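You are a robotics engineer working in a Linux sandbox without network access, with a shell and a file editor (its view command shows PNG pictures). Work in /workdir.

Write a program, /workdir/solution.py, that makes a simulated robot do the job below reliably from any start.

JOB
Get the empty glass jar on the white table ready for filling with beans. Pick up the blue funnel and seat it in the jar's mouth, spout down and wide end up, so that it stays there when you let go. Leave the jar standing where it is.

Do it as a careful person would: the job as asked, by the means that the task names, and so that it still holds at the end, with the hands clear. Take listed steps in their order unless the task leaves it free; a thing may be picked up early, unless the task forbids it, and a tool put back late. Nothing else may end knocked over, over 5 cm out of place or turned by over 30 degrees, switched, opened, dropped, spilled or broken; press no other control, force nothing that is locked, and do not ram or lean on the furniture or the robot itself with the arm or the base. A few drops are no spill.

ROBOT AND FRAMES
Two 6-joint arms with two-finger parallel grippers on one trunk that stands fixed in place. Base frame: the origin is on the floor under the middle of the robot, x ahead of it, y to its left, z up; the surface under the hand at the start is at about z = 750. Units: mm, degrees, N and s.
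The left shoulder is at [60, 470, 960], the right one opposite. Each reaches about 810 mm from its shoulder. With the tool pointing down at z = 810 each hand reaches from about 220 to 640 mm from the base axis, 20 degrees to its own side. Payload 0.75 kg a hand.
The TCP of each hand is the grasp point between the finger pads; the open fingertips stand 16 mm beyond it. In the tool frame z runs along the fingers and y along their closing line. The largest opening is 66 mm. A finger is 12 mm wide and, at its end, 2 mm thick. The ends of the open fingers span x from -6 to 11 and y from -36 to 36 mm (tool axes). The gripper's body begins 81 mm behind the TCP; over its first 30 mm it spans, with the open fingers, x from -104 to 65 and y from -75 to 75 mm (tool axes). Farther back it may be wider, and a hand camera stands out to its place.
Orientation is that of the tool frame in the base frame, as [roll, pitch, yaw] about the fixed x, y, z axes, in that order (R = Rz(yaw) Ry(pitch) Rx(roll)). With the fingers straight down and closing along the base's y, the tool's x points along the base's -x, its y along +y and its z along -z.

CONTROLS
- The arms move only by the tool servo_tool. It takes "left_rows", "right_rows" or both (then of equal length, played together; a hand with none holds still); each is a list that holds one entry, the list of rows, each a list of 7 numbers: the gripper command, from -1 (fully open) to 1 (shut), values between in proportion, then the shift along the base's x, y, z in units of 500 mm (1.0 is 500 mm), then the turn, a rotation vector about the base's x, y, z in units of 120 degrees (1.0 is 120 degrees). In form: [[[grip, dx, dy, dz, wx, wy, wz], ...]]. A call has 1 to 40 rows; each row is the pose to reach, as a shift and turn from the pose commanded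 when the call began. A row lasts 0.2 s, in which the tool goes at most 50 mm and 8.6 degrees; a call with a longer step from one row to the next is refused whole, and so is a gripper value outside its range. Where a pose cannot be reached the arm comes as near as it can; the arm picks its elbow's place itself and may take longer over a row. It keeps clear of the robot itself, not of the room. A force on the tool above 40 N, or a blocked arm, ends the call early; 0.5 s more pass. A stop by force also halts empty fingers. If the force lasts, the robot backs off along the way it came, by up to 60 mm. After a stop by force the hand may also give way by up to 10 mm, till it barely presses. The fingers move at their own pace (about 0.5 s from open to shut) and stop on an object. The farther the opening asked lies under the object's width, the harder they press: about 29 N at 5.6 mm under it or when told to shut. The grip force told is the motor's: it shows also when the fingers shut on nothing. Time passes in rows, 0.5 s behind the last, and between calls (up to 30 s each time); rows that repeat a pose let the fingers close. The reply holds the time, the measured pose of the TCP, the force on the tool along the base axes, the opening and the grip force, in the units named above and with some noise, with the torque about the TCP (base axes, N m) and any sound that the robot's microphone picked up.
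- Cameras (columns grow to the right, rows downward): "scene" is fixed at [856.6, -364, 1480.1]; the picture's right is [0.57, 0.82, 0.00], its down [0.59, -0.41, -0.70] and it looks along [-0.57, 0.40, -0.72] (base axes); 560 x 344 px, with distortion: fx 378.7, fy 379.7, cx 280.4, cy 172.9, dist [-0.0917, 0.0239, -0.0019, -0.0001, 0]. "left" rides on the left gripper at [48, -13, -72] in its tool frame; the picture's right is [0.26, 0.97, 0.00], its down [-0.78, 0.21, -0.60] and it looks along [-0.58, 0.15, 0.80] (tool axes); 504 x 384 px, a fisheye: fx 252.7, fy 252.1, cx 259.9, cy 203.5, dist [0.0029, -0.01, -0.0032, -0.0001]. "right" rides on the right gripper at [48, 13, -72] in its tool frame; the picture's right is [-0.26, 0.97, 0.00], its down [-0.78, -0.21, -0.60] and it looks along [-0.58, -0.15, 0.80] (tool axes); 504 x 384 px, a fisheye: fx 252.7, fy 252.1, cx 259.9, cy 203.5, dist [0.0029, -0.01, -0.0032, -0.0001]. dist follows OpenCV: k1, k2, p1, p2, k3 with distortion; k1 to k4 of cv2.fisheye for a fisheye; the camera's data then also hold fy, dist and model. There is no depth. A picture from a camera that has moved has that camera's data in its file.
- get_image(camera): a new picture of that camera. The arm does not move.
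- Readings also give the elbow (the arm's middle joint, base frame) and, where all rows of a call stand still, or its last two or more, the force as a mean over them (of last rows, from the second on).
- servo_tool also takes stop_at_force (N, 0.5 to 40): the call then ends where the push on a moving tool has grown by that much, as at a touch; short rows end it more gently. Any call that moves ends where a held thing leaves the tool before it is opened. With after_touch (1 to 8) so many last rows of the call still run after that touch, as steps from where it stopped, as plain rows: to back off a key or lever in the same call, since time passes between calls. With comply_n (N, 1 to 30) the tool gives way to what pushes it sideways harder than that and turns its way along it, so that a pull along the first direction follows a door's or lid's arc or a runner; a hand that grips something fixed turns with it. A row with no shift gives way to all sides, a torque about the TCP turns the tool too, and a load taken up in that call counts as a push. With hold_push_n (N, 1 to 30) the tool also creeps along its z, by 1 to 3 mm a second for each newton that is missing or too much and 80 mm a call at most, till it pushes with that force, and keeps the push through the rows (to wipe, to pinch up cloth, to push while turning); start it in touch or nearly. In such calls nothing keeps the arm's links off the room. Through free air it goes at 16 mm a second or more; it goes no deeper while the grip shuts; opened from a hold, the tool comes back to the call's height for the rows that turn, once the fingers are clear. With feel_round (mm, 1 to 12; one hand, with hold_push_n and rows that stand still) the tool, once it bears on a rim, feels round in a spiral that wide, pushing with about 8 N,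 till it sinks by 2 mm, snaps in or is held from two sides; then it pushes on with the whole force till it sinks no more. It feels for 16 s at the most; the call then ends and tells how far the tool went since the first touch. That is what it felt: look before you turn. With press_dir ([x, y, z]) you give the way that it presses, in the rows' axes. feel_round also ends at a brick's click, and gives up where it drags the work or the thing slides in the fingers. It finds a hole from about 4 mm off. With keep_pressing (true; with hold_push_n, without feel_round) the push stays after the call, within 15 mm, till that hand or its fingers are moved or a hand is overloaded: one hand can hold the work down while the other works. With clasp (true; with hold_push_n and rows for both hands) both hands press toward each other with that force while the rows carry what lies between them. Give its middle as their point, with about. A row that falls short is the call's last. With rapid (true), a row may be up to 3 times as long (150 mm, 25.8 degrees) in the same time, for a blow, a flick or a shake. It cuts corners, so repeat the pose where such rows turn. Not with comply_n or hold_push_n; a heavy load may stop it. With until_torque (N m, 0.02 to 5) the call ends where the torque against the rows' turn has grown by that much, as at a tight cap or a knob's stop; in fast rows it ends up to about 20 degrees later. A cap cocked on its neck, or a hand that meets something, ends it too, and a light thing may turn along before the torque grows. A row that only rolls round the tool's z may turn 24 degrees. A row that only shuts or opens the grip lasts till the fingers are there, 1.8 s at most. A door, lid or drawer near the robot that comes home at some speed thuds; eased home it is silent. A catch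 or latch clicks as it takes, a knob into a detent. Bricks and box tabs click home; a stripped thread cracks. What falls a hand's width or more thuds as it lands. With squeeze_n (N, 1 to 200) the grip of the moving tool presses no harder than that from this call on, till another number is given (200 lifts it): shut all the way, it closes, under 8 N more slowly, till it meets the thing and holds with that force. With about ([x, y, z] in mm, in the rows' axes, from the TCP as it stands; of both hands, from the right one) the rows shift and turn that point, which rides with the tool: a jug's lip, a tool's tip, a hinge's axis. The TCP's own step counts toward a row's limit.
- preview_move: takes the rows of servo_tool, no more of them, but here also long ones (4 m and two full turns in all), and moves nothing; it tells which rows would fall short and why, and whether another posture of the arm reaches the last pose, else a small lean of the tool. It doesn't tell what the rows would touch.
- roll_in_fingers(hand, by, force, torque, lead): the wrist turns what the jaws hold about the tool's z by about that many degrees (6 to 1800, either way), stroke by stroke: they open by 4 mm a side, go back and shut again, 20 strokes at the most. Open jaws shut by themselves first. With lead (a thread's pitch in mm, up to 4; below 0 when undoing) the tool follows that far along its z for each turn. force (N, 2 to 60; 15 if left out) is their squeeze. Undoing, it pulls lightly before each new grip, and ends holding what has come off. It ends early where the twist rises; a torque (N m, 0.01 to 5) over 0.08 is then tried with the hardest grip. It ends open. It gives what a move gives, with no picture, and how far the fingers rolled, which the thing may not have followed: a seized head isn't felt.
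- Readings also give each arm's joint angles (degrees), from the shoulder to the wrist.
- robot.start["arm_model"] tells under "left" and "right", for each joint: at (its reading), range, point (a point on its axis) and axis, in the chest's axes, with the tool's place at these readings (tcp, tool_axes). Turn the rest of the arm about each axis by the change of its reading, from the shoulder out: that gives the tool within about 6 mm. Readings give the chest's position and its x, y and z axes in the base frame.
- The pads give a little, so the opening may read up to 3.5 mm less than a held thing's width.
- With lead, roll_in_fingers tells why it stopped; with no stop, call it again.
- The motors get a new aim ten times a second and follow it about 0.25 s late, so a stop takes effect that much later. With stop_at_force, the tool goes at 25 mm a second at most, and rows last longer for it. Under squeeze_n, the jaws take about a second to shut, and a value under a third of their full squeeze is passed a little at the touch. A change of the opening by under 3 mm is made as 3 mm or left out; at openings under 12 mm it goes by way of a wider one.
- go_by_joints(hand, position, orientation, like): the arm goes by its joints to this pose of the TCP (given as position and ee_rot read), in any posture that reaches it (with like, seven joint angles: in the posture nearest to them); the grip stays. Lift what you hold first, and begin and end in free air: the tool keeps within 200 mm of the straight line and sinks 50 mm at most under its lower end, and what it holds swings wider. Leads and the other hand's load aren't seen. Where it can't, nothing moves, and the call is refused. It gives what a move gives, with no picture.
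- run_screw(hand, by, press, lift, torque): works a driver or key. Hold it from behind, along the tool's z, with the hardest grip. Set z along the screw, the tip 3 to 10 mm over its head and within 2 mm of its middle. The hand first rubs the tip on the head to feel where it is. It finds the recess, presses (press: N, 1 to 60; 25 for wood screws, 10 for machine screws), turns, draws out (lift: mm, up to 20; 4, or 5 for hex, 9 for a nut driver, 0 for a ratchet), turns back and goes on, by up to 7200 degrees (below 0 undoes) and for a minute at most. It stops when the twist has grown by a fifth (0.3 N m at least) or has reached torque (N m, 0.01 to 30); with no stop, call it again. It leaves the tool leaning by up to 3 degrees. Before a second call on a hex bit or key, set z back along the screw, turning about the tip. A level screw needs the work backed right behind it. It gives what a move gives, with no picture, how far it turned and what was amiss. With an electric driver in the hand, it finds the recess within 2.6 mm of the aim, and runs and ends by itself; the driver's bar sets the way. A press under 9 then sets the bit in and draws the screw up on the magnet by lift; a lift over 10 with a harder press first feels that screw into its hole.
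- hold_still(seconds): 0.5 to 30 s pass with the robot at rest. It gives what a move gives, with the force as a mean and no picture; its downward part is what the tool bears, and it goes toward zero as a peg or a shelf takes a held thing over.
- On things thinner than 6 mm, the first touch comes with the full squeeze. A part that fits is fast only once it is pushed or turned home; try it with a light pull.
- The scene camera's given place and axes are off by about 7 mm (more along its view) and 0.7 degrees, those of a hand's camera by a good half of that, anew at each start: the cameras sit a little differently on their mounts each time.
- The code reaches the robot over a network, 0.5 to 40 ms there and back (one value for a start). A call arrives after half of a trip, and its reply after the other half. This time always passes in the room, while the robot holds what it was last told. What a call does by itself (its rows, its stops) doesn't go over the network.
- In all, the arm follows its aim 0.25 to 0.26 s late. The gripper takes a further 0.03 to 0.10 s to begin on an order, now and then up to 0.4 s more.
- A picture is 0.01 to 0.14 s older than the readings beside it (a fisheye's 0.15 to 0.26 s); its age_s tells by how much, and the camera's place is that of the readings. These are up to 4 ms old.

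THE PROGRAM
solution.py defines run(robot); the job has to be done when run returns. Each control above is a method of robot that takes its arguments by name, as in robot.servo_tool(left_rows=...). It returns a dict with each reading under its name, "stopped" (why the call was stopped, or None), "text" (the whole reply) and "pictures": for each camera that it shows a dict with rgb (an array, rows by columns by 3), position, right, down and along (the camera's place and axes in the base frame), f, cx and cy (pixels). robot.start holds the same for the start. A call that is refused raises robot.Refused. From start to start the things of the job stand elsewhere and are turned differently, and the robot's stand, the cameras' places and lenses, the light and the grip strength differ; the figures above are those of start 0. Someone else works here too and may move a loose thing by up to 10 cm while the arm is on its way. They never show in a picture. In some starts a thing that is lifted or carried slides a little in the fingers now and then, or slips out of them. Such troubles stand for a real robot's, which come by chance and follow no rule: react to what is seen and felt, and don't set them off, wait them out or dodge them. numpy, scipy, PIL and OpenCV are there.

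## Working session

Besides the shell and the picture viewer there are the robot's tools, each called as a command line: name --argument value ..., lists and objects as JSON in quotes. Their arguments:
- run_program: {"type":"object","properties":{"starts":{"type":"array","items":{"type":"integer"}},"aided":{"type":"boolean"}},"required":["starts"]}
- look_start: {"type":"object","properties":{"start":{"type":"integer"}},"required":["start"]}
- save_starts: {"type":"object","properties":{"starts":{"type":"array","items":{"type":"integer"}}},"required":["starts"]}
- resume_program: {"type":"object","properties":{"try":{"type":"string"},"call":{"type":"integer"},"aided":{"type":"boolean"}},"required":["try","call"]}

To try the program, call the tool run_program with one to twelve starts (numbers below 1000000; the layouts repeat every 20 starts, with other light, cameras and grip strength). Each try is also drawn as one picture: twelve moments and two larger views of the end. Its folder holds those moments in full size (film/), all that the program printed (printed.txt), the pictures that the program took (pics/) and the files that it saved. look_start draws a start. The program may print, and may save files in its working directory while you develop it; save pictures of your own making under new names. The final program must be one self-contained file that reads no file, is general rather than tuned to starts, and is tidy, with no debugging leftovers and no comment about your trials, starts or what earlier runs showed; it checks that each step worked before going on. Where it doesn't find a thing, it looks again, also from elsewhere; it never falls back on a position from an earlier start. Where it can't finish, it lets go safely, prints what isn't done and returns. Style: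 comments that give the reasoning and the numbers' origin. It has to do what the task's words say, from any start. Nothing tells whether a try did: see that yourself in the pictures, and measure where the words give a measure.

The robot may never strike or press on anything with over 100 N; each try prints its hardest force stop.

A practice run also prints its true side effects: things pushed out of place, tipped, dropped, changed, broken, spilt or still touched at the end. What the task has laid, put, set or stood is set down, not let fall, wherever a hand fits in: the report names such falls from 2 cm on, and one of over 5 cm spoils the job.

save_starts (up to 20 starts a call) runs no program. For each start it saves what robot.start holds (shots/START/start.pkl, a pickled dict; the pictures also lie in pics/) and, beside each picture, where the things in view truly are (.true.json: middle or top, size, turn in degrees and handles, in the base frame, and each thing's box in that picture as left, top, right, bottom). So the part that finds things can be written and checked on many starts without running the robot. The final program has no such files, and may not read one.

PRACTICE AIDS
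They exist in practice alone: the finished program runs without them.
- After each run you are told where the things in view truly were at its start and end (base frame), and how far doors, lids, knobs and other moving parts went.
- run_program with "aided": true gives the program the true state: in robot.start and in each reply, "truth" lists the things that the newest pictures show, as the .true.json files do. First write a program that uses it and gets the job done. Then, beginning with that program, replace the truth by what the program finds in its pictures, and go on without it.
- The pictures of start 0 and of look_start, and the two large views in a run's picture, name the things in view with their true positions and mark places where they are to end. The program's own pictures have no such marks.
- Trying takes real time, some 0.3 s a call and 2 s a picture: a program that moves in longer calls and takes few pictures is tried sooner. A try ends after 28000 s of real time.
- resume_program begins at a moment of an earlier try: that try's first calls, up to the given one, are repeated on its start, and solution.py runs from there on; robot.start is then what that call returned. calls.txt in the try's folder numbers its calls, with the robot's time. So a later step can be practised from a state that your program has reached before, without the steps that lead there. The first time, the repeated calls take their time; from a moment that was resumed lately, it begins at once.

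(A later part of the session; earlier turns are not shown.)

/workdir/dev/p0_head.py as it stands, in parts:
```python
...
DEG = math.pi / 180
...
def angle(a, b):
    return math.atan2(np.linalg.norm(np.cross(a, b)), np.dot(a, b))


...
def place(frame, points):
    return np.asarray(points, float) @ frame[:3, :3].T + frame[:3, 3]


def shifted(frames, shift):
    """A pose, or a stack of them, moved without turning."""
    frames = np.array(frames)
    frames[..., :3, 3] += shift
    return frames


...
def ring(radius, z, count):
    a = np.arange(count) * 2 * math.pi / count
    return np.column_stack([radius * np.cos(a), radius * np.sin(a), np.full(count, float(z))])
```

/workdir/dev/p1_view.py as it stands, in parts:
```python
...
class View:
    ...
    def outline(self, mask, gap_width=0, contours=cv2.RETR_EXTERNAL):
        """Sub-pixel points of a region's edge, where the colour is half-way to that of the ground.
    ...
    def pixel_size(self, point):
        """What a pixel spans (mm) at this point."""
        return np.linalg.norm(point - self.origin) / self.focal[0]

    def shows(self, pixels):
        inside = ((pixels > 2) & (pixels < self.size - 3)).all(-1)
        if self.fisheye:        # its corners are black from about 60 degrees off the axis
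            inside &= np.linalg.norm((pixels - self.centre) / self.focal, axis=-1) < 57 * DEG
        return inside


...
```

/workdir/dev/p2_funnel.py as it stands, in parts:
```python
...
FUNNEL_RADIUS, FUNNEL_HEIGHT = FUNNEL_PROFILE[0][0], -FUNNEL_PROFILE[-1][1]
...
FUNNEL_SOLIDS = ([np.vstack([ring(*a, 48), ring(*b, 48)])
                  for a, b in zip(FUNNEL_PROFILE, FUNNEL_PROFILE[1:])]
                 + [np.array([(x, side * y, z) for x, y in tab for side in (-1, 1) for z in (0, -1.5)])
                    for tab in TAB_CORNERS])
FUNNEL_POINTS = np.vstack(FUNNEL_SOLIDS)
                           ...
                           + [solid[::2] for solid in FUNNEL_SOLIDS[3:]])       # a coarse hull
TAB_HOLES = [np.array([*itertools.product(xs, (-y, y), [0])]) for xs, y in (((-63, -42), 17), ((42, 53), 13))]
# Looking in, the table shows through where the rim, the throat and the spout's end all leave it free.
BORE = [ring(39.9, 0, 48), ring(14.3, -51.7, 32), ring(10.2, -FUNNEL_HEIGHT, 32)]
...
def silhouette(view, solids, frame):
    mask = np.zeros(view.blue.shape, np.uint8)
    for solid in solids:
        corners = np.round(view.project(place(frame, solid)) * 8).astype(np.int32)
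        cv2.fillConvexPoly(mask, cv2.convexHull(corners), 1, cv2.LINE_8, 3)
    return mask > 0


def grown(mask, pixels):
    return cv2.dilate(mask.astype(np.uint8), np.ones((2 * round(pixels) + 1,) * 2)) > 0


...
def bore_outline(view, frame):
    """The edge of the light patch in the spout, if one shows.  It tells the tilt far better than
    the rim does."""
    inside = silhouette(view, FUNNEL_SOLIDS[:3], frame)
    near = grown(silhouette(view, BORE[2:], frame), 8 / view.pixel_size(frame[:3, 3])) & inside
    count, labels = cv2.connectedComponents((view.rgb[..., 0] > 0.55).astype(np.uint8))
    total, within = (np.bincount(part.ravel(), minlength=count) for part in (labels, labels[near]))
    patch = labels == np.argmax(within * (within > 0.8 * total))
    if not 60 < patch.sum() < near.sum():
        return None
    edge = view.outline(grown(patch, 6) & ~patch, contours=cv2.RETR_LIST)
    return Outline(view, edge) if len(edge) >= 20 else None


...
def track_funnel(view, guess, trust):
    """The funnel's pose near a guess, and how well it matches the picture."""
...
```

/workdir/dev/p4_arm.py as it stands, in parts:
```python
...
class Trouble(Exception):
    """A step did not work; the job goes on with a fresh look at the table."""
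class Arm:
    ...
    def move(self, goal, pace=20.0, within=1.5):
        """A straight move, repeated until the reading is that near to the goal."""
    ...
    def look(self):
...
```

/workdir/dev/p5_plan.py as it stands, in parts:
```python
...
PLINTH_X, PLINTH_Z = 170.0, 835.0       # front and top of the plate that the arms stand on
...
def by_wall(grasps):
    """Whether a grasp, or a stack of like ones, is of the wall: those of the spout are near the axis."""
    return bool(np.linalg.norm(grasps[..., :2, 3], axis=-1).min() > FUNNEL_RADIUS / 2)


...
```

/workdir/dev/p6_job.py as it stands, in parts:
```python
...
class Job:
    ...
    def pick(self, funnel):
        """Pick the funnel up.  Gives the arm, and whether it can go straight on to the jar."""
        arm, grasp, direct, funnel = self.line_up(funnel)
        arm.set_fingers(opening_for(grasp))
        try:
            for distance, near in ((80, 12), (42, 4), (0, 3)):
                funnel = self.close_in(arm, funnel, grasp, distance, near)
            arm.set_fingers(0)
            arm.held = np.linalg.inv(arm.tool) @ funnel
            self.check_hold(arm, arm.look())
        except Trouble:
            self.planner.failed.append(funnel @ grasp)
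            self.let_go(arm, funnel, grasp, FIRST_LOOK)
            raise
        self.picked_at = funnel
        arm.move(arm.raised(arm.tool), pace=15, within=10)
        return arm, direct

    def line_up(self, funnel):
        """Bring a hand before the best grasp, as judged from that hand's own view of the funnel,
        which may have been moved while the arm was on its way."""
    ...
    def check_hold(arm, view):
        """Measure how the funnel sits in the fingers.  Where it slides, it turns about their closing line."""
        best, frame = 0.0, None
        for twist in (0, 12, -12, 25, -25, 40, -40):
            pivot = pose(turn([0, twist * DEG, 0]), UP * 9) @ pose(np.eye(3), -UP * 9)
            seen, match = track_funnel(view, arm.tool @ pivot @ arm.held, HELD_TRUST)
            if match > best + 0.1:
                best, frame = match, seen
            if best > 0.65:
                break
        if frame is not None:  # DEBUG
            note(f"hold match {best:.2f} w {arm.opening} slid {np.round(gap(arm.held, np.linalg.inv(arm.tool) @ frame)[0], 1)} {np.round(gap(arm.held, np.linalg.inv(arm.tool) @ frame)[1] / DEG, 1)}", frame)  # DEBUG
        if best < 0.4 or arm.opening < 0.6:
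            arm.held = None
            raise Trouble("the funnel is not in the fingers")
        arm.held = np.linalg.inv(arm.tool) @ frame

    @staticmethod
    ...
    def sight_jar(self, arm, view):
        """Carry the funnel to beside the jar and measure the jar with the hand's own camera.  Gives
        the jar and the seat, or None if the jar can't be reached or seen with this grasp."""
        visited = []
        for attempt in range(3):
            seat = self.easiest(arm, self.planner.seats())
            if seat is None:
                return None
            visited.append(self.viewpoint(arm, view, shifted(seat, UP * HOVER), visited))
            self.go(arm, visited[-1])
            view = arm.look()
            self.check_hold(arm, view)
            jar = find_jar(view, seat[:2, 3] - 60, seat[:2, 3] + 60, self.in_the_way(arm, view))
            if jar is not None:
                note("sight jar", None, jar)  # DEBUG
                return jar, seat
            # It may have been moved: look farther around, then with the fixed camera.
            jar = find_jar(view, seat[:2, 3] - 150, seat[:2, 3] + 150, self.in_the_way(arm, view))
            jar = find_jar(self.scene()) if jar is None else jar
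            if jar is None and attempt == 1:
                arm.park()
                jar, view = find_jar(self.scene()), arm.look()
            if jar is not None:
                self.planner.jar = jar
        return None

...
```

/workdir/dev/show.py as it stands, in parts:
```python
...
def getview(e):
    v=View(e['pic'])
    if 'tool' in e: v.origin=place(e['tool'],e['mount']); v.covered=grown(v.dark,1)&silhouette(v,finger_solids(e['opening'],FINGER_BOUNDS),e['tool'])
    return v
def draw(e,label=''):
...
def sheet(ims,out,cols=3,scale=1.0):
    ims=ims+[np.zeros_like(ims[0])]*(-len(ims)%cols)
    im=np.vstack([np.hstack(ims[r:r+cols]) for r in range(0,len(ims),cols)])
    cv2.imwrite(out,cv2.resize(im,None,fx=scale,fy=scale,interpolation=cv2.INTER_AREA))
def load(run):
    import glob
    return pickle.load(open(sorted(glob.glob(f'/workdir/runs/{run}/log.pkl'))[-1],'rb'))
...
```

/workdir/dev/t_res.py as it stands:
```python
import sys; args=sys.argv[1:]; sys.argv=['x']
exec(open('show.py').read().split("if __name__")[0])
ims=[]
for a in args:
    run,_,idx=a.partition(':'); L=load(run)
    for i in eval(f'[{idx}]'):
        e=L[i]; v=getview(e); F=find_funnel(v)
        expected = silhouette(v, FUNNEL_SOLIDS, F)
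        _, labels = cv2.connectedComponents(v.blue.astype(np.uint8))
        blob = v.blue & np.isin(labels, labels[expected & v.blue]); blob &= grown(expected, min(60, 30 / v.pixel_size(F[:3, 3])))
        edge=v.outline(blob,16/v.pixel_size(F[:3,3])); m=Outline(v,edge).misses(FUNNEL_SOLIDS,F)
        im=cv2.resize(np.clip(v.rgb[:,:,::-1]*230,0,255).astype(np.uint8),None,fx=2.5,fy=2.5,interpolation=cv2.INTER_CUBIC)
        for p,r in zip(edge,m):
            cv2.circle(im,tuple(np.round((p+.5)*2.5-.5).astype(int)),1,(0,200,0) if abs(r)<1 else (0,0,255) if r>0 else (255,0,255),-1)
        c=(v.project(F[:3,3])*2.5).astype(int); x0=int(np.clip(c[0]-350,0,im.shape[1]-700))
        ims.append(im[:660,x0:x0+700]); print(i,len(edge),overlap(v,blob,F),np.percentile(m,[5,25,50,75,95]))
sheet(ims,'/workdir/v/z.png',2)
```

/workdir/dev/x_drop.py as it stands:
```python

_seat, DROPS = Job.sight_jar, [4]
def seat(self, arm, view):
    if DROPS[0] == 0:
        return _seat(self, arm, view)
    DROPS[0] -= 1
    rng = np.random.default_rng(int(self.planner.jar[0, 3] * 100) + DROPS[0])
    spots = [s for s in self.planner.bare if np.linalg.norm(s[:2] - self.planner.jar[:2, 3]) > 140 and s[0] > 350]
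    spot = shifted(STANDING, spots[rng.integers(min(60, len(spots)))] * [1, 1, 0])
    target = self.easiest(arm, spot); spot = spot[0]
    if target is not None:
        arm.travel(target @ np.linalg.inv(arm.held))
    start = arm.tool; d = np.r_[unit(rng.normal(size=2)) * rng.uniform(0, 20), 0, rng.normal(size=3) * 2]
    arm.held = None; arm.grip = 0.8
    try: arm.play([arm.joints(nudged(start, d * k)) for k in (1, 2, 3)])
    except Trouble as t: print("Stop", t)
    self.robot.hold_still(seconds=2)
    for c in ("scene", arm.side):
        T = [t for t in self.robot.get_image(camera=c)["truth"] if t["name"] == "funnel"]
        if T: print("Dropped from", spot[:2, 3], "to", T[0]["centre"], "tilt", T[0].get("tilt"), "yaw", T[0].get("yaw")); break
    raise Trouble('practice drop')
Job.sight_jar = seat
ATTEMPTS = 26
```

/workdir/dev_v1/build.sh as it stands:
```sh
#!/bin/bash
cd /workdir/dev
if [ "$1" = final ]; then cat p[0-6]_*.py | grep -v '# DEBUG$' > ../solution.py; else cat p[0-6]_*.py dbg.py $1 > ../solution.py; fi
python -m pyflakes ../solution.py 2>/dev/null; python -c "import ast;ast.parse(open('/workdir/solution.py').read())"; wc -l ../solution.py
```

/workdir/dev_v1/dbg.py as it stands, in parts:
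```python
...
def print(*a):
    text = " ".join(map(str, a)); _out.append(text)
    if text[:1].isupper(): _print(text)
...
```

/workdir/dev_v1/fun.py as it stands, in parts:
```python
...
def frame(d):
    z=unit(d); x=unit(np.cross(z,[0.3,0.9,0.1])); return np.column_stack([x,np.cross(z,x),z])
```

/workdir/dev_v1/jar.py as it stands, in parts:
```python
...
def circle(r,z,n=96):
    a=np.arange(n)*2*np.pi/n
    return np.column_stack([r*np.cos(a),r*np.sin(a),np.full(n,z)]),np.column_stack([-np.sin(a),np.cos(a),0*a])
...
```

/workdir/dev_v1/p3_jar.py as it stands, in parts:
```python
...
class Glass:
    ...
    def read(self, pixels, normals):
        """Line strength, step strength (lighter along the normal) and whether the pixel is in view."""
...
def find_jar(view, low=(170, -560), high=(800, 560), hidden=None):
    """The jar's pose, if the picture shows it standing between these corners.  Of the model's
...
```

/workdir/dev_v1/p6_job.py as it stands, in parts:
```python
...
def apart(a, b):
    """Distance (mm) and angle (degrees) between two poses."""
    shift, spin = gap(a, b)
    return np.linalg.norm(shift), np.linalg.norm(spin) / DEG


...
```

resume_program --try "008_start14" --call 275

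```text
start 14: the program ran to its end; ended at 417 s after 95 calls; force stops 0; side effects: none; picture: runs/012_start14/film.png
truly, at the start (base frame, mm): funnel middle [455.0, 88.0, 786.0], turned 132.0 degrees; jar top [339.0, -217.0, 756.0], turned -53.0 degrees; glass jar middle [339.0, -217.0, 806.0], turned -53.0 degrees; bowl middle [569.0, -135.0, 779.0], turned -90.0 degrees
truly, at the end (base frame, mm): funnel middle [342.0, -220.0, 856.0], turned 144.0 degrees; glass jar middle [339.0, -217.0, 806.0], turned -53.0 degrees; flour scoop middle [292.0, -745.0, 771.0], turned -10.0 degrees; glass stopper middle [602.0, -413.0, 772.0], turned -90.0 degrees
Keys ['arm_model', 'pictures', 'chest position'] []
The funnel sits in the jar's mouth.
```

```bash
cd /workdir/dev; cat > dg.sh <<'E'
#!/bin/bash
# condensed debug log
grep -v -E "^  readings|^   put|mount" /workdir/runs/$1/debug.txt | grep -v -E "^  play .*\] $" | cut -c1-${2:-170}
E
chmod +x dg.sh; cut -c1-175 ../runs/010_start11/debug.txt | head -62; echo ======; cut -c1-175 ../runs/011_start13/debug.txt | head -32; echo =====; ./dg.sh 012_start14 | head -30
```

```text
Keys ['arm_model', 'pictures', 'chest position'] []
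  mount left [ 48.7 -13.6 -73.1] 258 339
  mount right [ 51.6   9.9 -89.7] 127 376
  find jar [ 336.  -194.5  862.1] [-0. -0.] 0.56
  readings [(0.51, 0.05, 177, 751)]
[0] survey | F [198.2  60.2 751. ] ax [ 3. -1.] tilt 177 yaw 72 | J [ 336.  -194.5  862.1] ax [-0. -0.]
  options [('left', 'direct', inf), ('right', 'direct', inf), ('left', 'lay', 5.24), ('right', 'lay', 6.77)]
  options [('left', 'direct', inf), ('right', 'direct', inf), ('left', 'lay', 5.24), ('right', 'lay', 6.77)]
  play right t 232.5 n 1 miss [ 0.5 -0.4  5.9] w 65.6 F [0.0, -0.6, -9.3] q [ 80  50  49 -50  79  -3] 
  play right t 237.7 n 22 miss [ 0.  -0.4 23.3] w 65.6 F [12.7, 0.9, 5.2] q [  1 -10  96  -1  94   3] 
  play left t 241.0 n 13 miss [ 0.2  1.  -9.8] w 66.0 F [-23.0, 22.1, -3.7] q [-45  62  33 -46 123 -59] 
  play left t 242.7 n 5 miss [-0.4  1.1  1.2] w 66.0 F [4.9, -5.7, 5.6] q [-45  66  42 -41 112 -47] 
  readings [(0.87, 0.26, 179, 754), (0.46, 0.14, 179, 754), (0.45, 0.13, 179, 754)]
[3] first look | F [217.   69.3 754.2] ax [-0.9  0.6] tilt 179 yaw -100
  options [('left', 'direct', inf), ('right', 'direct', inf), ('left', 'lay', 4.3), ('right', 'lay', 5.56)]
  play left t 245.9 n 2 miss [-0.1  0.5 -0.9] w 66.0 F [2.0, -2.3, 4.3] q [-45  67  42 -41 112 -47] 
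  play left t 247.5 n 4 miss [-0.3  0.9 -3.3] w 66.0 F [15.9, -14.5, -5.8] q [-42  51  70 -42  90 -50] 
[5] close in 80 match 0.75 moved [2.6 1.2] | F [215.5  67.6 752.8] ax [-1.1  0.3] tilt 179 yaw -99
  play left t 249.1 n 4 miss [0.5 0.5 2.2] w 66.0 F [14.0, -12.5, -5.3] q [-45  50  76 -45  83 -48] 
[6] close in 42 match 0.79 moved [1.8 0.8] | F [216.4  66.2 753.2] ax [-1.8  0.1] tilt 178 yaw -99
  play left t 250.8 n 4 miss [-1.1  0.4  4. ] w 66.0 F [4.1, -3.8, 4.8] q [-48  52  80 -48  79 -45] 
  play left t 251.7 n 1 miss [-0.1 -0.2 -0.3] w 66.0 F [-11.3, 13.6, 4.3] q [-48  53  78 -48  79 -46] 
[7] close in 0 match 0.09 moved [13.6  9.1] | F [214.   65.2 766.6] ax [-8.6 -1.2] tilt 171 yaw -105
  play left t 253.0 n 2 miss [ 0.1 -0.3 -0. ] w 66.0 F [-11.3, 12.7, 3.2] q [-48  53  78 -48  79 -46] 
  play left t 255.3 n 8 miss [-1.   0.1 -5.9] w 66.0 F [-12.6, 7.9, -1.7] q [-39  52  66 -42  94 -51] 
Looking again: the funnel is not where it was a moment ago
  mount right [ 46.   12.3 -69.1] 207 237
  find jar [ 336.  -194.4  862.1] [-0. -0.] 0.58
  readings []
  readings [(0.61, 0.06, 180, 754)]
[9] survey | F [215.2  67.1 753.5] ax [0.2 0.2] tilt 180 yaw -97 | J [ 336.  -194.4  862.1] ax [-0. -0.]
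  options [('left', 'direct', inf), ('right', 'direct', inf), ('left', 'lay', 4.88), ('right', 'lay', 5.82)]
  options [('left', 'direct', inf), ('right', 'direct', inf), ('left', 'lay', 4.88), ('right', 'lay', 5.82)]
  play left t 262.7 n 5 miss [ 2.9 -2.2 -0.2] w 66.0 F [-4.1, 1.3, -8.9] q [-39  46  59 -44 104 -60] 
  play left t 267.8 n 22 miss [-1.4  0.8  2.4] w 66.0 F [-8.0, 6.1, 2.3] q [-36  48  60 -51 109  94] 
  play left t 269.5 n 5 miss [ 0.6 -0.4 -2.6] w 66.0 F [18.5, -13.7, -2.3] q [-36  47  63 -50 104 124] 
  play left t 271.2 n 5 miss [-2.3  2.1  4.8] w 66.0 F [4.7, -2.8, 5.4] q [-36  54  68 -48  96 134] 
  readings [(0.88, 0.27, 178, 760), (0.72, 0.22, 178, 760), (0.51, 0.15, 178, 760), (0.51, 0.15, 178, 760), (0.5, 0.15, 178, 760), (0.42, 0.12, 178, 760), (0.41, 0.12, 178, 76
[11] first look | F [214.   67.5 759.9] ax [-2.   0.8] tilt 178 yaw -101
  options [('left', 'direct', inf), ('right', 'direct', inf), ('left', 'lay', 4.22), ('right', 'lay', 5.8)]
  play left t 274.5 n 2 miss [-0.3  0.2 -1. ] w 66.0 F [2.3, -1.3, 4.2] q [-36  54  68 -48  96 134] 
  play left t 275.8 n 3 miss [-0.3  0.6 -0.4] w 66.0 F [-15.4, 13.3, 4.1] q [-39  58  65 -49  98 132] 
[13] close in 80 match 0.88 moved [0.8 0.7] | F [214.1  66.8 759.7] ax [-2.3  0.7] tilt 178 yaw -100
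  play left t 277.4 n 4 miss [-0.   0.6 -3.6] w 66.0 F [16.2, -13.1, -8.7] q [-42  58  70 -51  93 135] 
  play left t 278.3 n 1 miss [-0.4 -0.  -1.3] w 66.0 F [11.2, -9.3, -8.9] q [-42  58  70 -50  93 135] 
[14] close in 42 match 0.85 moved [1.4 0.4] | F [215.3  66.4 759.2] ax [-2.1  0.8] tilt 178 yaw -100
  play left t 279.9 n 4 miss [-0.1  0.   2.4] w 66.0 F [13.6, -12.4, -8.7] q [-46  57  75 -53  87 136] 
  play left t 280.9 n 1 miss [-0.4  0.1 -0.2] w 66.0 F [7.1, -7.4, -0.3] q [-46  57  76 -53  87 136] 
[15] close in 0 match 0.93 moved [1.7 1.6] | F [215.6  65.3 757.9] ax [-3.4  0.2] tilt 177 yaw -99
  play left t 282.5 n 2 miss [-0.2  0.1  0. ] w 29.6 F [-2.8, 2.2, 2.5] q [-46  57  76 -53  87 136] 
[16] hold match 0.92 w 29.6 slid [-0.4 -1.5  0.1] [-0.1 -0.6 -0. ] | F [214.8  66.6 758.3] ax [-4.  0.] tilt 176 yaw -99
  play left t 285.6 n 10 miss [ 1.  -1.1 -5.9] w 0.0 F [-3.0, 4.0, 0.2] q [-46  42  72 -54  98 122] stopped in row 10 (left hand): the held thing left the tool; the commanded 
Looking again: the left arm was stopped: stopped in row 10 (left hand): the held thing left the tool; the commanded pose is now the measured one
Looking again: the funnel is not in the fingers
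  play left t 287.8 n 2 miss [-0.  -0.1  0.1] w 66.0 F [-3.3, 3.4, -0.5] q [-46  43  72 -54  98 122] 
  mount right [ 46.   12.2 -69.1] 217 271
  find jar [ 336.1 -194.5  862.1] [-0. -0.] 0.57
  readings [(0.89, 0.08, 62, 811), (0.87, 0.08, 62, 801), (0.87, 0.08, 60, 801), (0.86, 0.08, 60, 798), (0.86, 0.08, 60, 801), (0.85, 0.08, 60, 798), (0.56, 0.05, 77, 793), (0
[18] survey | F [277.1  87.2 810.6] ax [-48.7  14.3] tilt 62 yaw -66 | J [ 336.1 -194.5  862.1] ax [-0. -0.]
  options [('left', 'direct', 3.22), ('left', 'stand', 3.83), ('right', 'direct', 3.08), ('right', 'stand', 4.06), ('left', 'lay', 5.34), ('right', 'lay', 5.48)]
  options [('left', 'direct', 3.22), ('left', 'stand', 3.83), ('right', 'direct', 3.08), ('right', 'stand', 4.06), ('left', 'lay', 5.34), ('right', 'lay', 5.48)]
  play left t 297.5 n 22 miss [ 1.3 -1.2 -2.2] w 66.0 F [15.3, -2.8, 6.0] q [-8  0 95 -8 93 19] 
======
Keys ['arm_model', 'pictures', 'chest position'] []
  mount left [ 42.9 -10.5 -70.4] 243 282
  mount right [ 45.   14.5 -71.6] 233 352
  find jar [416.7 -61.1 862.1] [0. 0.] 0.53
  readings [(0.62, 0.22, 135, 778), (0.6, 0.1, 119, 797), (0.59, 0.16, 121, 805), (0.41, 0.04, 92, 803), (0.39, 0.08, 91, 816), (0.39, 0.06, 93, 799)]
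[0] survey | F [368.   10.7 777.6] ax [ 29.7 -27.9] tilt 135 yaw 28 | J [416.7 -61.1 862.1] ax [0. 0.]
  options [('left', 'direct', inf), ('right', 'direct', inf), ('left', 'lay', 4.25), ('right', 'lay', 5.3)]
  options [('left', 'direct', inf), ('right', 'direct', inf), ('left', 'lay', 4.25), ('right', 'lay', 5.3)]
  play left t 78.8 n 6 miss [-0.3 -1.7  4.4] w 65.5 F [-13.5, 10.4, -1.2] q [-34  34  73 -41  75 -16] 
  play left t 80.4 n 4 miss [-1.7  2.8 -1.7] w 65.5 F [1.0, 0.2, 5.2] q [-34  38  79 -43  68  -9] 
  readings [(0.57, 0.17, 51, 803), (0.57, 0.17, 51, 803), (0.38, 0.39, 146, 781)]
  find jar None None 0.32
[3] first look | F [366.3  15.3 781.2] ax [ 25.2 -19.3] tilt 146 yaw 24
  options [('left', 'direct', inf), ('right', 'direct', inf), ('left', 'lay', 4.03), ('right', 'lay', 5.32)]
  play left t 84.5 n 2 miss [-0.2  0.3 -1. ] w 65.5 F [-0.4, 1.5, 4.1] q [-34  38  80 -43  67  -9] 
  play left t 86.2 n 5 miss [1.6 0.  0.5] w 65.5 F [3.5, -0.7, 4.9] q [-34  41  80 -51  65 -24] 
[5] close in 80 match 0.50 moved [5.1 3.5] | F [368.9  12.1 778.3] ax [ 23.8 -17.4] tilt 149 yaw 26
  play left t 87.9 n 4 miss [-0.9  0.3  0.7] w 65.5 F [-10.6, 9.9, 3.7] q [-37  45  79 -53  62 -27] 
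[6] close in 42 match 0.77 moved [ 4.3 18.3] | F [369.9  13.9 782. ] ax [ 28.6 -31.4] tilt 132 yaw 27
  play left t 89.2 n 2 miss [ 0.3 -0.3  0.1] w 65.5 F [-10.5, 9.0, 3.9] q [-37  45  79 -53  62 -27] 
  play left t 90.9 n 5 miss [ 1.3 -1.  -3.7] w 65.5 F [-0.7, -0.4, -9.5] q [-31  41  77 -50  70 -29] 
Looking again: the funnel is not where it was a moment ago
  find jar [416.7 -61.1 862.1] [0. 0.] 0.53
  readings [(0.59, 0.19, 136, 778), (0.58, 0.12, 122, 797), (0.58, 0.16, 121, 803), (0.51, 0.05, 60, 801), (0.5, 0.06, 59, 803), (0.5, 0.07, 59, 806), (0.39, 0.07, 92, 802), (
[7] survey | F [367.8  10.3 777.5] ax [ 28.  -28.7] tilt 136 yaw 21 | J [416.7 -61.1 862.1] ax [0. 0.]
  options [('left', 'direct', inf), ('right', 'direct', inf), ('left', 'lay', 4.25), ('right', 'lay', 5.12)]
  options [('left', 'direct', inf), ('right', 'direct', inf), ('left', 'lay', 4.25), ('right', 'lay', 5.12)]
  play left t 97.9 n 4 miss [ 3.3 -1.3 -1.2] w 65.5 F [-0.3, -0.8, -8.2] q [-31  37  71 -48  76 -37] 
  play left t 99.7 n 5 miss [-2.8  1.1  3.1] w 65.5 F [-13.6, 10.3, -3.5] q [-35  38  66 -37  81 -16] 
  play left t 101.0 n 3 miss [-0.8  0.1 -0.2] w 65.5 F [3.5, -1.2, 6.3] q [-36  41  71 -38  73 -11] 
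  readings [(0.59, 0.67, 133, 781)]
  find jar None None 0.32
=====
Keys ['arm_model', 'pictures', 'chest position'] []
  find jar [ 330.2 -207.2  862. ] [-0. -0.] 0.55
[0] survey | F [181.2  30.1 798.6] ax [-51.2   2.1] tilt 63 yaw 75 | J [ 330.2 -207.2  862. ] ax [-0. -0.]
  options [('left', 'direct', inf), ('right', 'direct', inf), ('left', 'lay', 5.2), ('right', 'lay', 5.5)]
  options [('left', 'direct', inf), ('right', 'direct', inf), ('left', 'lay', 5.2), ('right', 'lay', 5.5)]
[3] first look | F [183.3  12.7 792.3] ax [-51.7  -1.1] tilt 64 yaw 86
  options [('left', 'direct', inf), ('right', 'direct', inf), ('left', 'lay', 5.03), ('right', 'lay', 5.99)]
[5] close in 80 match 0.90 moved [1.7 0.4] | F [182.2  11.4 792.6] ax [-51.6  -1.1] tilt 64 yaw 86
[6] close in 42 match 0.86 moved [2.2 0.8] | F [180.9  12.8 791.5] ax [-51.9  -1.1] tilt 65 yaw 86
[7] close in 0 match 0.70 moved [0.6 1.7] | F [180.9  12.5 792.1] ax [-51.9  -1.7] tilt 65 yaw 88
[8] hold match 0.77 w 29.2 slid [-0.4  2.4 -0.6] [ 0.1 -2.  -0.5] | F [180.9  10.1 792.8] ax [-51.   -2.3] tilt 63 yaw 88
[9] hold match 0.90 w 29.0 slid [-4.6 -2.7 21.7] [0.4 9.7 3.9] | F [168.3  12.5 950.6] ax [-54.7   1.5] tilt 73 yaw 85
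[10] hold match 0.89 w 29.0 slid [ 7.3 -0.6 -2.2] [-1.2 12.1 -2.3] | F [381.5   7.5 832.2] ax [-12.6 -55.9] tilt 92 yaw 168
[11] hold match 0.78 w 29.0 slid [-0.2  0.6  0.4] [-1.1  0.1 -0.4] | F [380.2  -0.8 811.1] ax [-13.9 -54.7] tilt 80 yaw 164
[12] hold match 0.75 w 29.0 slid [ 0.4  0.1 -0. ] [-0.4  0.6 -0. ] | F [379.9  -0.3 808.5] ax [-13.8 -54.9] tilt 81 yaw 165
[13] hold match 0.82 w 29.0 slid [-0.1  0.6  0.3] [ 0.1  0.  -0.7] | F [380.7  -0.1 804. ] ax [-13. -55.] tilt 81 yaw 165
[14] hold match 0.83 w 29.0 slid [-0.3  0.1  0.1] [ 0.7 -0.4 -0.3] | F [382.2  -0.7 800.9] ax [-12.9 -55. ] tilt 80 yaw 165
[15] hold match 0.81 w 29.0 slid [-0.1  0.1  0.1] [-0.  -0.  -0.1] | F [380.6  -1.6 799.1] ax [-13.3 -54.9] tilt 81 yaw 165
[16] hold match 0.83 w 29.0 slid [ 0.8 -0.9 -0.5] [0.1 0.8 0.5] | F [380.2  -0.5 795.4] ax [-13.6 -54.9] tilt 81 yaw 165
[17] hold match 0.81 w 29.0 slid [-1.   0.8  0.3] [ 0.2 -1.5 -0.3] | F [382.1  -1.5 794.3] ax [-13.1 -54.8] tilt 80 yaw 165
[18] hold match 0.84 w 28.8 slid [-0.5 -0.  -1.4] [ 1.3 -1.  -0.8] | F [382.3  -1.  793.8] ax [-12.8 -54.7] tilt 79 yaw 165
[19] hold match 0.84 w 28.8 slid [ 1.   0.7 -7.8] [-0.3 -2.5 -2. ] | F [383.6   3.4 794.2] ax [-10.9 -54.6] tilt 76 yaw 166
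  find jar [ 330.2 -207.3  862. ] [-0.  0.] 0.55
[21] survey | F [398.5   7.1 796.7] ax [ -3.9 -50.3] tilt 62 yaw 159 | J [ 330.2 -207.3  862. ] ax [-0.  0.]
  options [('left', 'direct', 4.84), ('left', 'stand', 6.27), ('right', 'direct', 1.86), ('right', 'stand', 3.09), ('left', 'lay', 5.51)]
  options [('left', 'direct', 4.84), ('left', 'stand', 6.27), ('right', 'direct', 1.86), ('right', 'stand', 3.09), ('left', 'lay', 5.51)]
[23] first look | F [401.   14.4 796.7] ax [ -5.4 -50.4] tilt 62 yaw 156
  options [('left', 'direct', 4.35), ('left', 'stand', 5.78), ('right', 'direct', 1.4), ('right', 'stand', 2.63), ('left', 'lay', 5.58)]
[25] close in 80 match 0.91 moved [2.2 0.7] | F [403.1  14.2 796.1] ax [ -5.8 -50.5] tilt 63 yaw 156
[26] close in 42 match 0.86 moved [2.1 1.2] | F [403.2  12.8 794.6] ax [ -5.6 -50. ] tilt 61 yaw 156
```

```bash
cd /workdir/dev; python show.py 010_start11:3,6,7,11,15,16 012_start14:3,7,9 011_start13:3,5,6; sed -n 32,60p ../runs/011_start13/debug.txt | cut -c1-175
```

```text
  find jar None None 0.32
[10] first look | F [366.2  13.7 780.9] ax [ 27.6 -31.7] tilt 133 yaw 26
  options [('left', 'direct', inf), ('right', 'direct', inf), ('left', 'lay', 3.72), ('right', 'lay', 5.2)]
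  play left t 104.3 n 2 miss [-0.2 -0.  -1.1] w 65.5 F [0.9, 0.6, 3.5] q [-36  41  71 -38  73 -11] 
  play left t 105.6 n 3 miss [ 0.8 -1.   1.4] w 65.5 F [2.5, -0.7, 5.7] q [-37  42  74 -39  69  -6] 
[12] close in 80 match 0.85 moved [1.3 0.6] | F [366.4  13.  782. ] ax [ 27.7 -32. ] tilt 132 yaw 26
  play left t 107.3 n 4 miss [-1.   1.2 -0.8] w 65.5 F [2.3, -0.7, 4.9] q [-40  44  76 -41  64  -3] 
[13] close in 42 match 0.84 moved [1.2 0.7] | F [367.6  13.1 782.1] ax [ 28.  -31.5] tilt 133 yaw 26
  play left t 109.0 n 4 miss [-0.1 -1.8 -0.6] w 65.5 F [-10.3, 10.9, 4.5] q [-43  49  76 -43  59  -4] 
[14] close in 0 match 0.81 moved [1.7 0.5] | F [369.1  13.4 781.5] ax [ 28.3 -31.2] tilt 133 yaw 26
  play left t 110.4 n 2 miss [ 0.4 -1.1  0.4] w 29.9 F [-12.1, 10.7, 3.0] q [-43  49  75 -43  59  -4] 
[15] hold match 0.72 w 29.9 slid [-1.  -2.8 -0.3] [ 0.4  0.8 -1.2] | F [369.7  10.9 783. ] ax [ 27.6 -30.8] tilt 134 yaw 27
  play left t 113.3 n 10 miss [ 0.7 -0.7 -4. ] w 29.9 F [-0.1, 0.3, -9.2] q [-43  38  65 -37  75 -19] 
[16] hold match 0.79 w 29.9 slid [ 0.1 -0.  -0.1] [ 0.7 -0.3  0.8] | F [369.9  10.6 917.6] ax [ 27.5 -31.4] tilt 133 yaw 27
  play left t 118.0 n 18 miss [1.2 0.6 6.1] w 29.9 F [-20.8, 7.8, -1.4] q [-22  50  55 -47 101 116] 
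  play left t 119.9 n 6 miss [-2.9  0.   1.1] w 29.9 F [3.4, -0.4, 4.8] q [-22  56  65 -46  86 128] 
[17] hold match 0.67 w 29.9 slid [0.  0.  0.2] [ 0.1 -0.4  0.2] | F [376.6 120.3 855.3] ax [-40.3 -39.4] tilt 80 yaw -19
  play left t 121.4 n 3 miss [ 1.   0.4 -1.3] w 29.9 F [-15.2, 6.6, 4.8] q [-22  58  65 -46  83 130] 
[18] hold match 0.59 w 29.9 slid [-0.1 -0.2 -0.3] [ 0.   0.2 -0.1] | F [381.4 120.3 831.2] ax [-39.6 -40.2] tilt 80 yaw -19
  play left t 123.1 n 1 miss [ 0.4 -0.2  1. ] w 29.9 F [-13.4, 5.6, 4.8] q [-22  59  65 -46  83 130] 
[19] hold match 0.57 w 29.9 slid [0.2 0.1 0. ] [-0.1  0.1 -0. ] | F [381.9 120.  829.1] ax [-39.6 -40.3] tilt 80 yaw -19
   put: lowest 764.9 rise -0.2 behind 1.0
  play left t 124.8 n 1 miss [-1.2  0.8 -0.6] w 29.9 F [3.0, -0.7, 4.7] q [-22  59  66 -46  82 130] 
[20] hold match 0.57 w 29.9 slid [-0.   0.2 -0.1] [-0.1 -0.  -0. ] | F [380.7 120.8 824.8] ax [-39.3 -40.5] tilt 80 yaw -19
   put: lowest 760.5 rise -0.1 behind -0.6
  play left t 126.5 n 1 miss [ 0.8 -0.1  1. ] w 29.8 F [-16.9, 6.5, 5.8] q [-22  59  65 -46  82 130] 
[21] hold match 0.56 w 29.8 slid [-0.8 -0.1 -1.2] [-0.  -1.3 -0. ] | F [383.1 120.1 824.6] ax [-39.1 -40.5] tilt 79 yaw -16
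   put: lowest 758.9 rise 1.6 behind 1.0
  play left t 128.4 n 1 miss [ 1.9 -0.1 -0.3] w 29.8 F [-16.6, 7.6, 5.1] q [-22  60  65 -46  82 130] 
```

View /workdir/v/z.png

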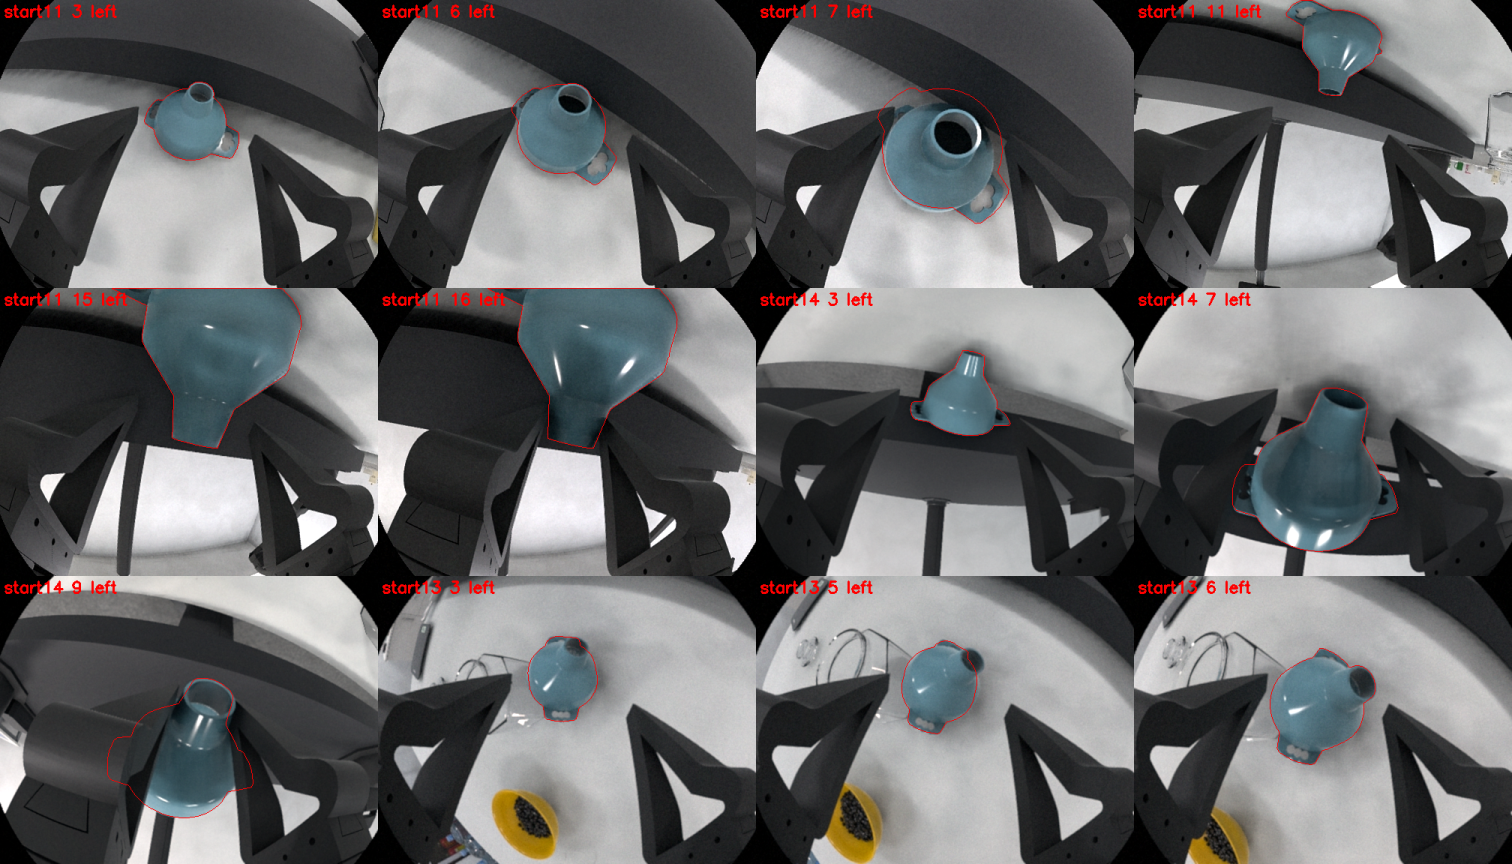

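```bash
cd /workdir/dev; python - <<'E'
s=open('p2_funnel.py').read()
s=s.replace('''    """The edge of the light patch in the spout, if one shows.  It tells the tilt far better than
    the rim does."""
''','''    """The edge of the light patch in the spout, if one shows through the wide end.  It tells the
    tilt far better than the rim does."""
    if angle(view.origin - frame[:3, 3], frame[:3, 2]) > 60 * DEG:
        return None
''')
open('p2_funnel.py','w').write(s)
s=open('p6_job.py').read()
s=s.replace('''            arm.held = np.linalg.inv(arm.tool) @ funnel
            self.check_hold(arm, arm.look())
''','''            arm.held = np.linalg.inv(arm.tool) @ funnel
            if not self.check_hold(arm, arm.look()):
                raise Trouble("the funnel has shifted as the fingers shut")
''')
s=s.replace('''        self.picked_at = funnel
''','''        self.picked_at = funnel
        # The plinth overhangs the table, and could strip the funnel off the fingers.
        overhang = PLINTH_X + 25 - place(funnel, FUNNEL_POINTS)[:, 0].min()
        if overhang > 0:
            arm.move(shifted(arm.tool, (overhang, 0, 8)), pace=10, within=6)
''')
s=s.replace('''        """Measure how the funnel sits in the fingers.  Where it slides, it turns about their closing line."""''',
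'''        """Measure how the funnel sits in the fingers; False if the picture does not tell.  Where it
        slides, it turns about their closing line.  Shut on its wall they read about 2 mm, empty 0."""''')
s=s.replace('''        if best < 0.4 or arm.opening < 0.6:
            arm.held = None
            raise Trouble("the funnel is not in the fingers")
        arm.held = np.linalg.inv(arm.tool) @ frame
''','''        if arm.opening < 0.6 and best < 0.65:
            arm.held = None
            raise Trouble("the funnel is not in the fingers")
        if best > 0.4:
            arm.held = np.linalg.inv(arm.tool) @ frame
        return best > 0.4
''')
s=s.replace('''            view = arm.look()
            self.check_hold(arm, view)
            jar = find_jar(view, seat''','''            view = arm.look()
            if not self.check_hold(arm, view):
                return None
            jar = find_jar(view, seat''')
s=s.replace('''                view = arm.look()
                self.check_hold(arm, view)
                expected''','''                view = arm.look()
                if not self.check_hold(arm, view):
                    raise Trouble("the funnel has shifted in the fingers")
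                expected''')
s=s.replace('''        self.check_hold(arm, view)
        sighted = self.sight_jar(arm, view) if direct and by_wall(arm.grasp) else None
''','''        fit_to_seat = self.check_hold(arm, view) and direct and by_wall(arm.grasp)
        sighted = self.sight_jar(arm, view) if fit_to_seat else None
''')
open('p6_job.py','w').write(s)
E
cat > t_track.py <<'E'
import sys,time; args=sys.argv[1:]; sys.argv=['x']
exec(open('show.py').read().split("if __name__")[0])
for a in args:
    run,_,idx=a.partition(':'); L=load(run)
    for i in eval(f'[{idx}]'):
        v=getview(L[i]); G=[e['funnel'] for e in L[:i] if e.get('funnel') is not None][-1]
        F,m=track_funnel(v,G,[0.25, 0.25, 0.25, 0.8, 0.8, 0.5]); print(run,i,round(m,2),np.round(apart(F,G),1))
E
python t_track.py 010_start11:5,6,7; ./build.sh x_drop.py
```

```text
010_start11 5 0.75 [2.6 1.2]
010_start11 6 0.81 [1.8 0.3]
010_start11 7 0.39 [3.9 3.3]
1316 ../solution.py
```

```bash
cd /workdir/dev; cat > t_m.py <<'E'
import sys,time; args=sys.argv[1:]; sys.argv=['x']
exec(open('show.py').read().split("if __name__")[0])
ims=[]
for a in args:
    run,_,idx=a.partition(':'); L=load(run)
    for i in eval(f'[{idx}]'):
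        v=getview(L[i]); G=L[i].get('funnel') if '!' not in sys.argv else None
        G=[e['funnel'] for e in L[:i] if e.get('funnel') is not None][-1]
        if L[i]['opening']<35: G=L[i]['funnel']
        F,m=track_funnel(v,G,[0.25, 0.25, 0.25, 0.8, 0.8, 0.5])
        e=dict(L[i]); e['funnel']=F; im=draw(e,f'{i} {m:.2f}')
        im2=np.clip(v.rgb[:,:,::-1]*190,0,255).astype(np.uint8).copy(); im2[v.blue]=im2[v.blue]//2+np.array([127,60,0],np.uint8); im2[v.covered]//=2
        blob=v.blue&grown(silhouette(v,FUNNEL_SOLIDS,F),30)
        for u in v.outline(blob|silhouette(v,TAB_HOLES,F),16/v.pixel_size(F[:3,3])): cv2.circle(im2,tuple(np.round(u).astype(int)),0,(0,255,255),-1)
        ims+=[im,im2]
sheet(ims,'/workdir/v/z.png',4,0.9)
E
python t_m.py 010_start11:7 011_start13:19,21 012_start14:7
```

```text
(no output)
```

View /workdir/v/z.png

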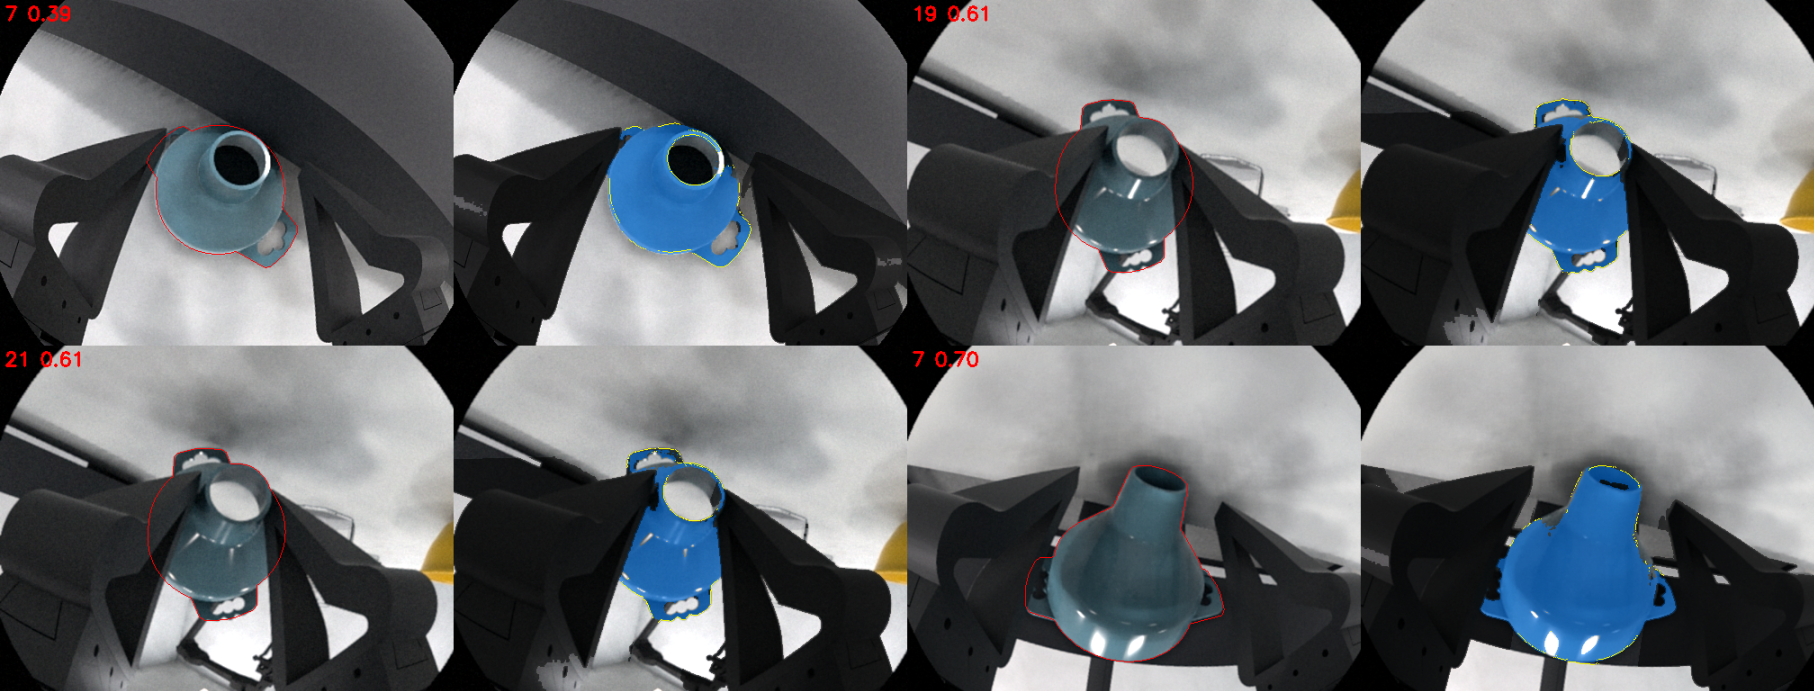

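```bash
cd /workdir/dev; python - <<'E'
s=open('p2_funnel.py').read()
s=s.replace('''TAB_HOLES = [np.array([*itertools.product(xs, (-y, y), [0])]) for xs, y in (((-63, -42), 17), ((42, 53), 13))]
''','''HOLES = [np.array([*itertools.product((-63, -42), (-17, 17), [0])]),        # in the tabs and the spout
         np.array([*itertools.product((42, 53), (-13, 13), [0])]), ring(9, -FUNNEL_HEIGHT, 16)]
''').replace("TAB_HOLES","HOLES")
open('p2_funnel.py','w').write(s)
E
sed -i 's/TAB_HOLES/HOLES/' t_m.py t_prof.py t_res.py
python t_track.py 010_start11:5,6,7 011_start13:5,6,12,13,14; ./build.sh x_drop.py
```

```text
010_start11 5 0.75 [2.6 1.2]
010_start11 6 0.81 [1.8 0.3]
010_start11 7 0.55 [3.5 3.4]
011_start13 5 0.49 [5.  3.4]
011_start13 6 0.77 [ 4.3 18.3]
011_start13 12 0.85 [1.3 0.6]
011_start13 13 0.84 [1.2 0.5]
011_start13 14 0.81 [1.7 0.5]
1317 ../solution.py
```

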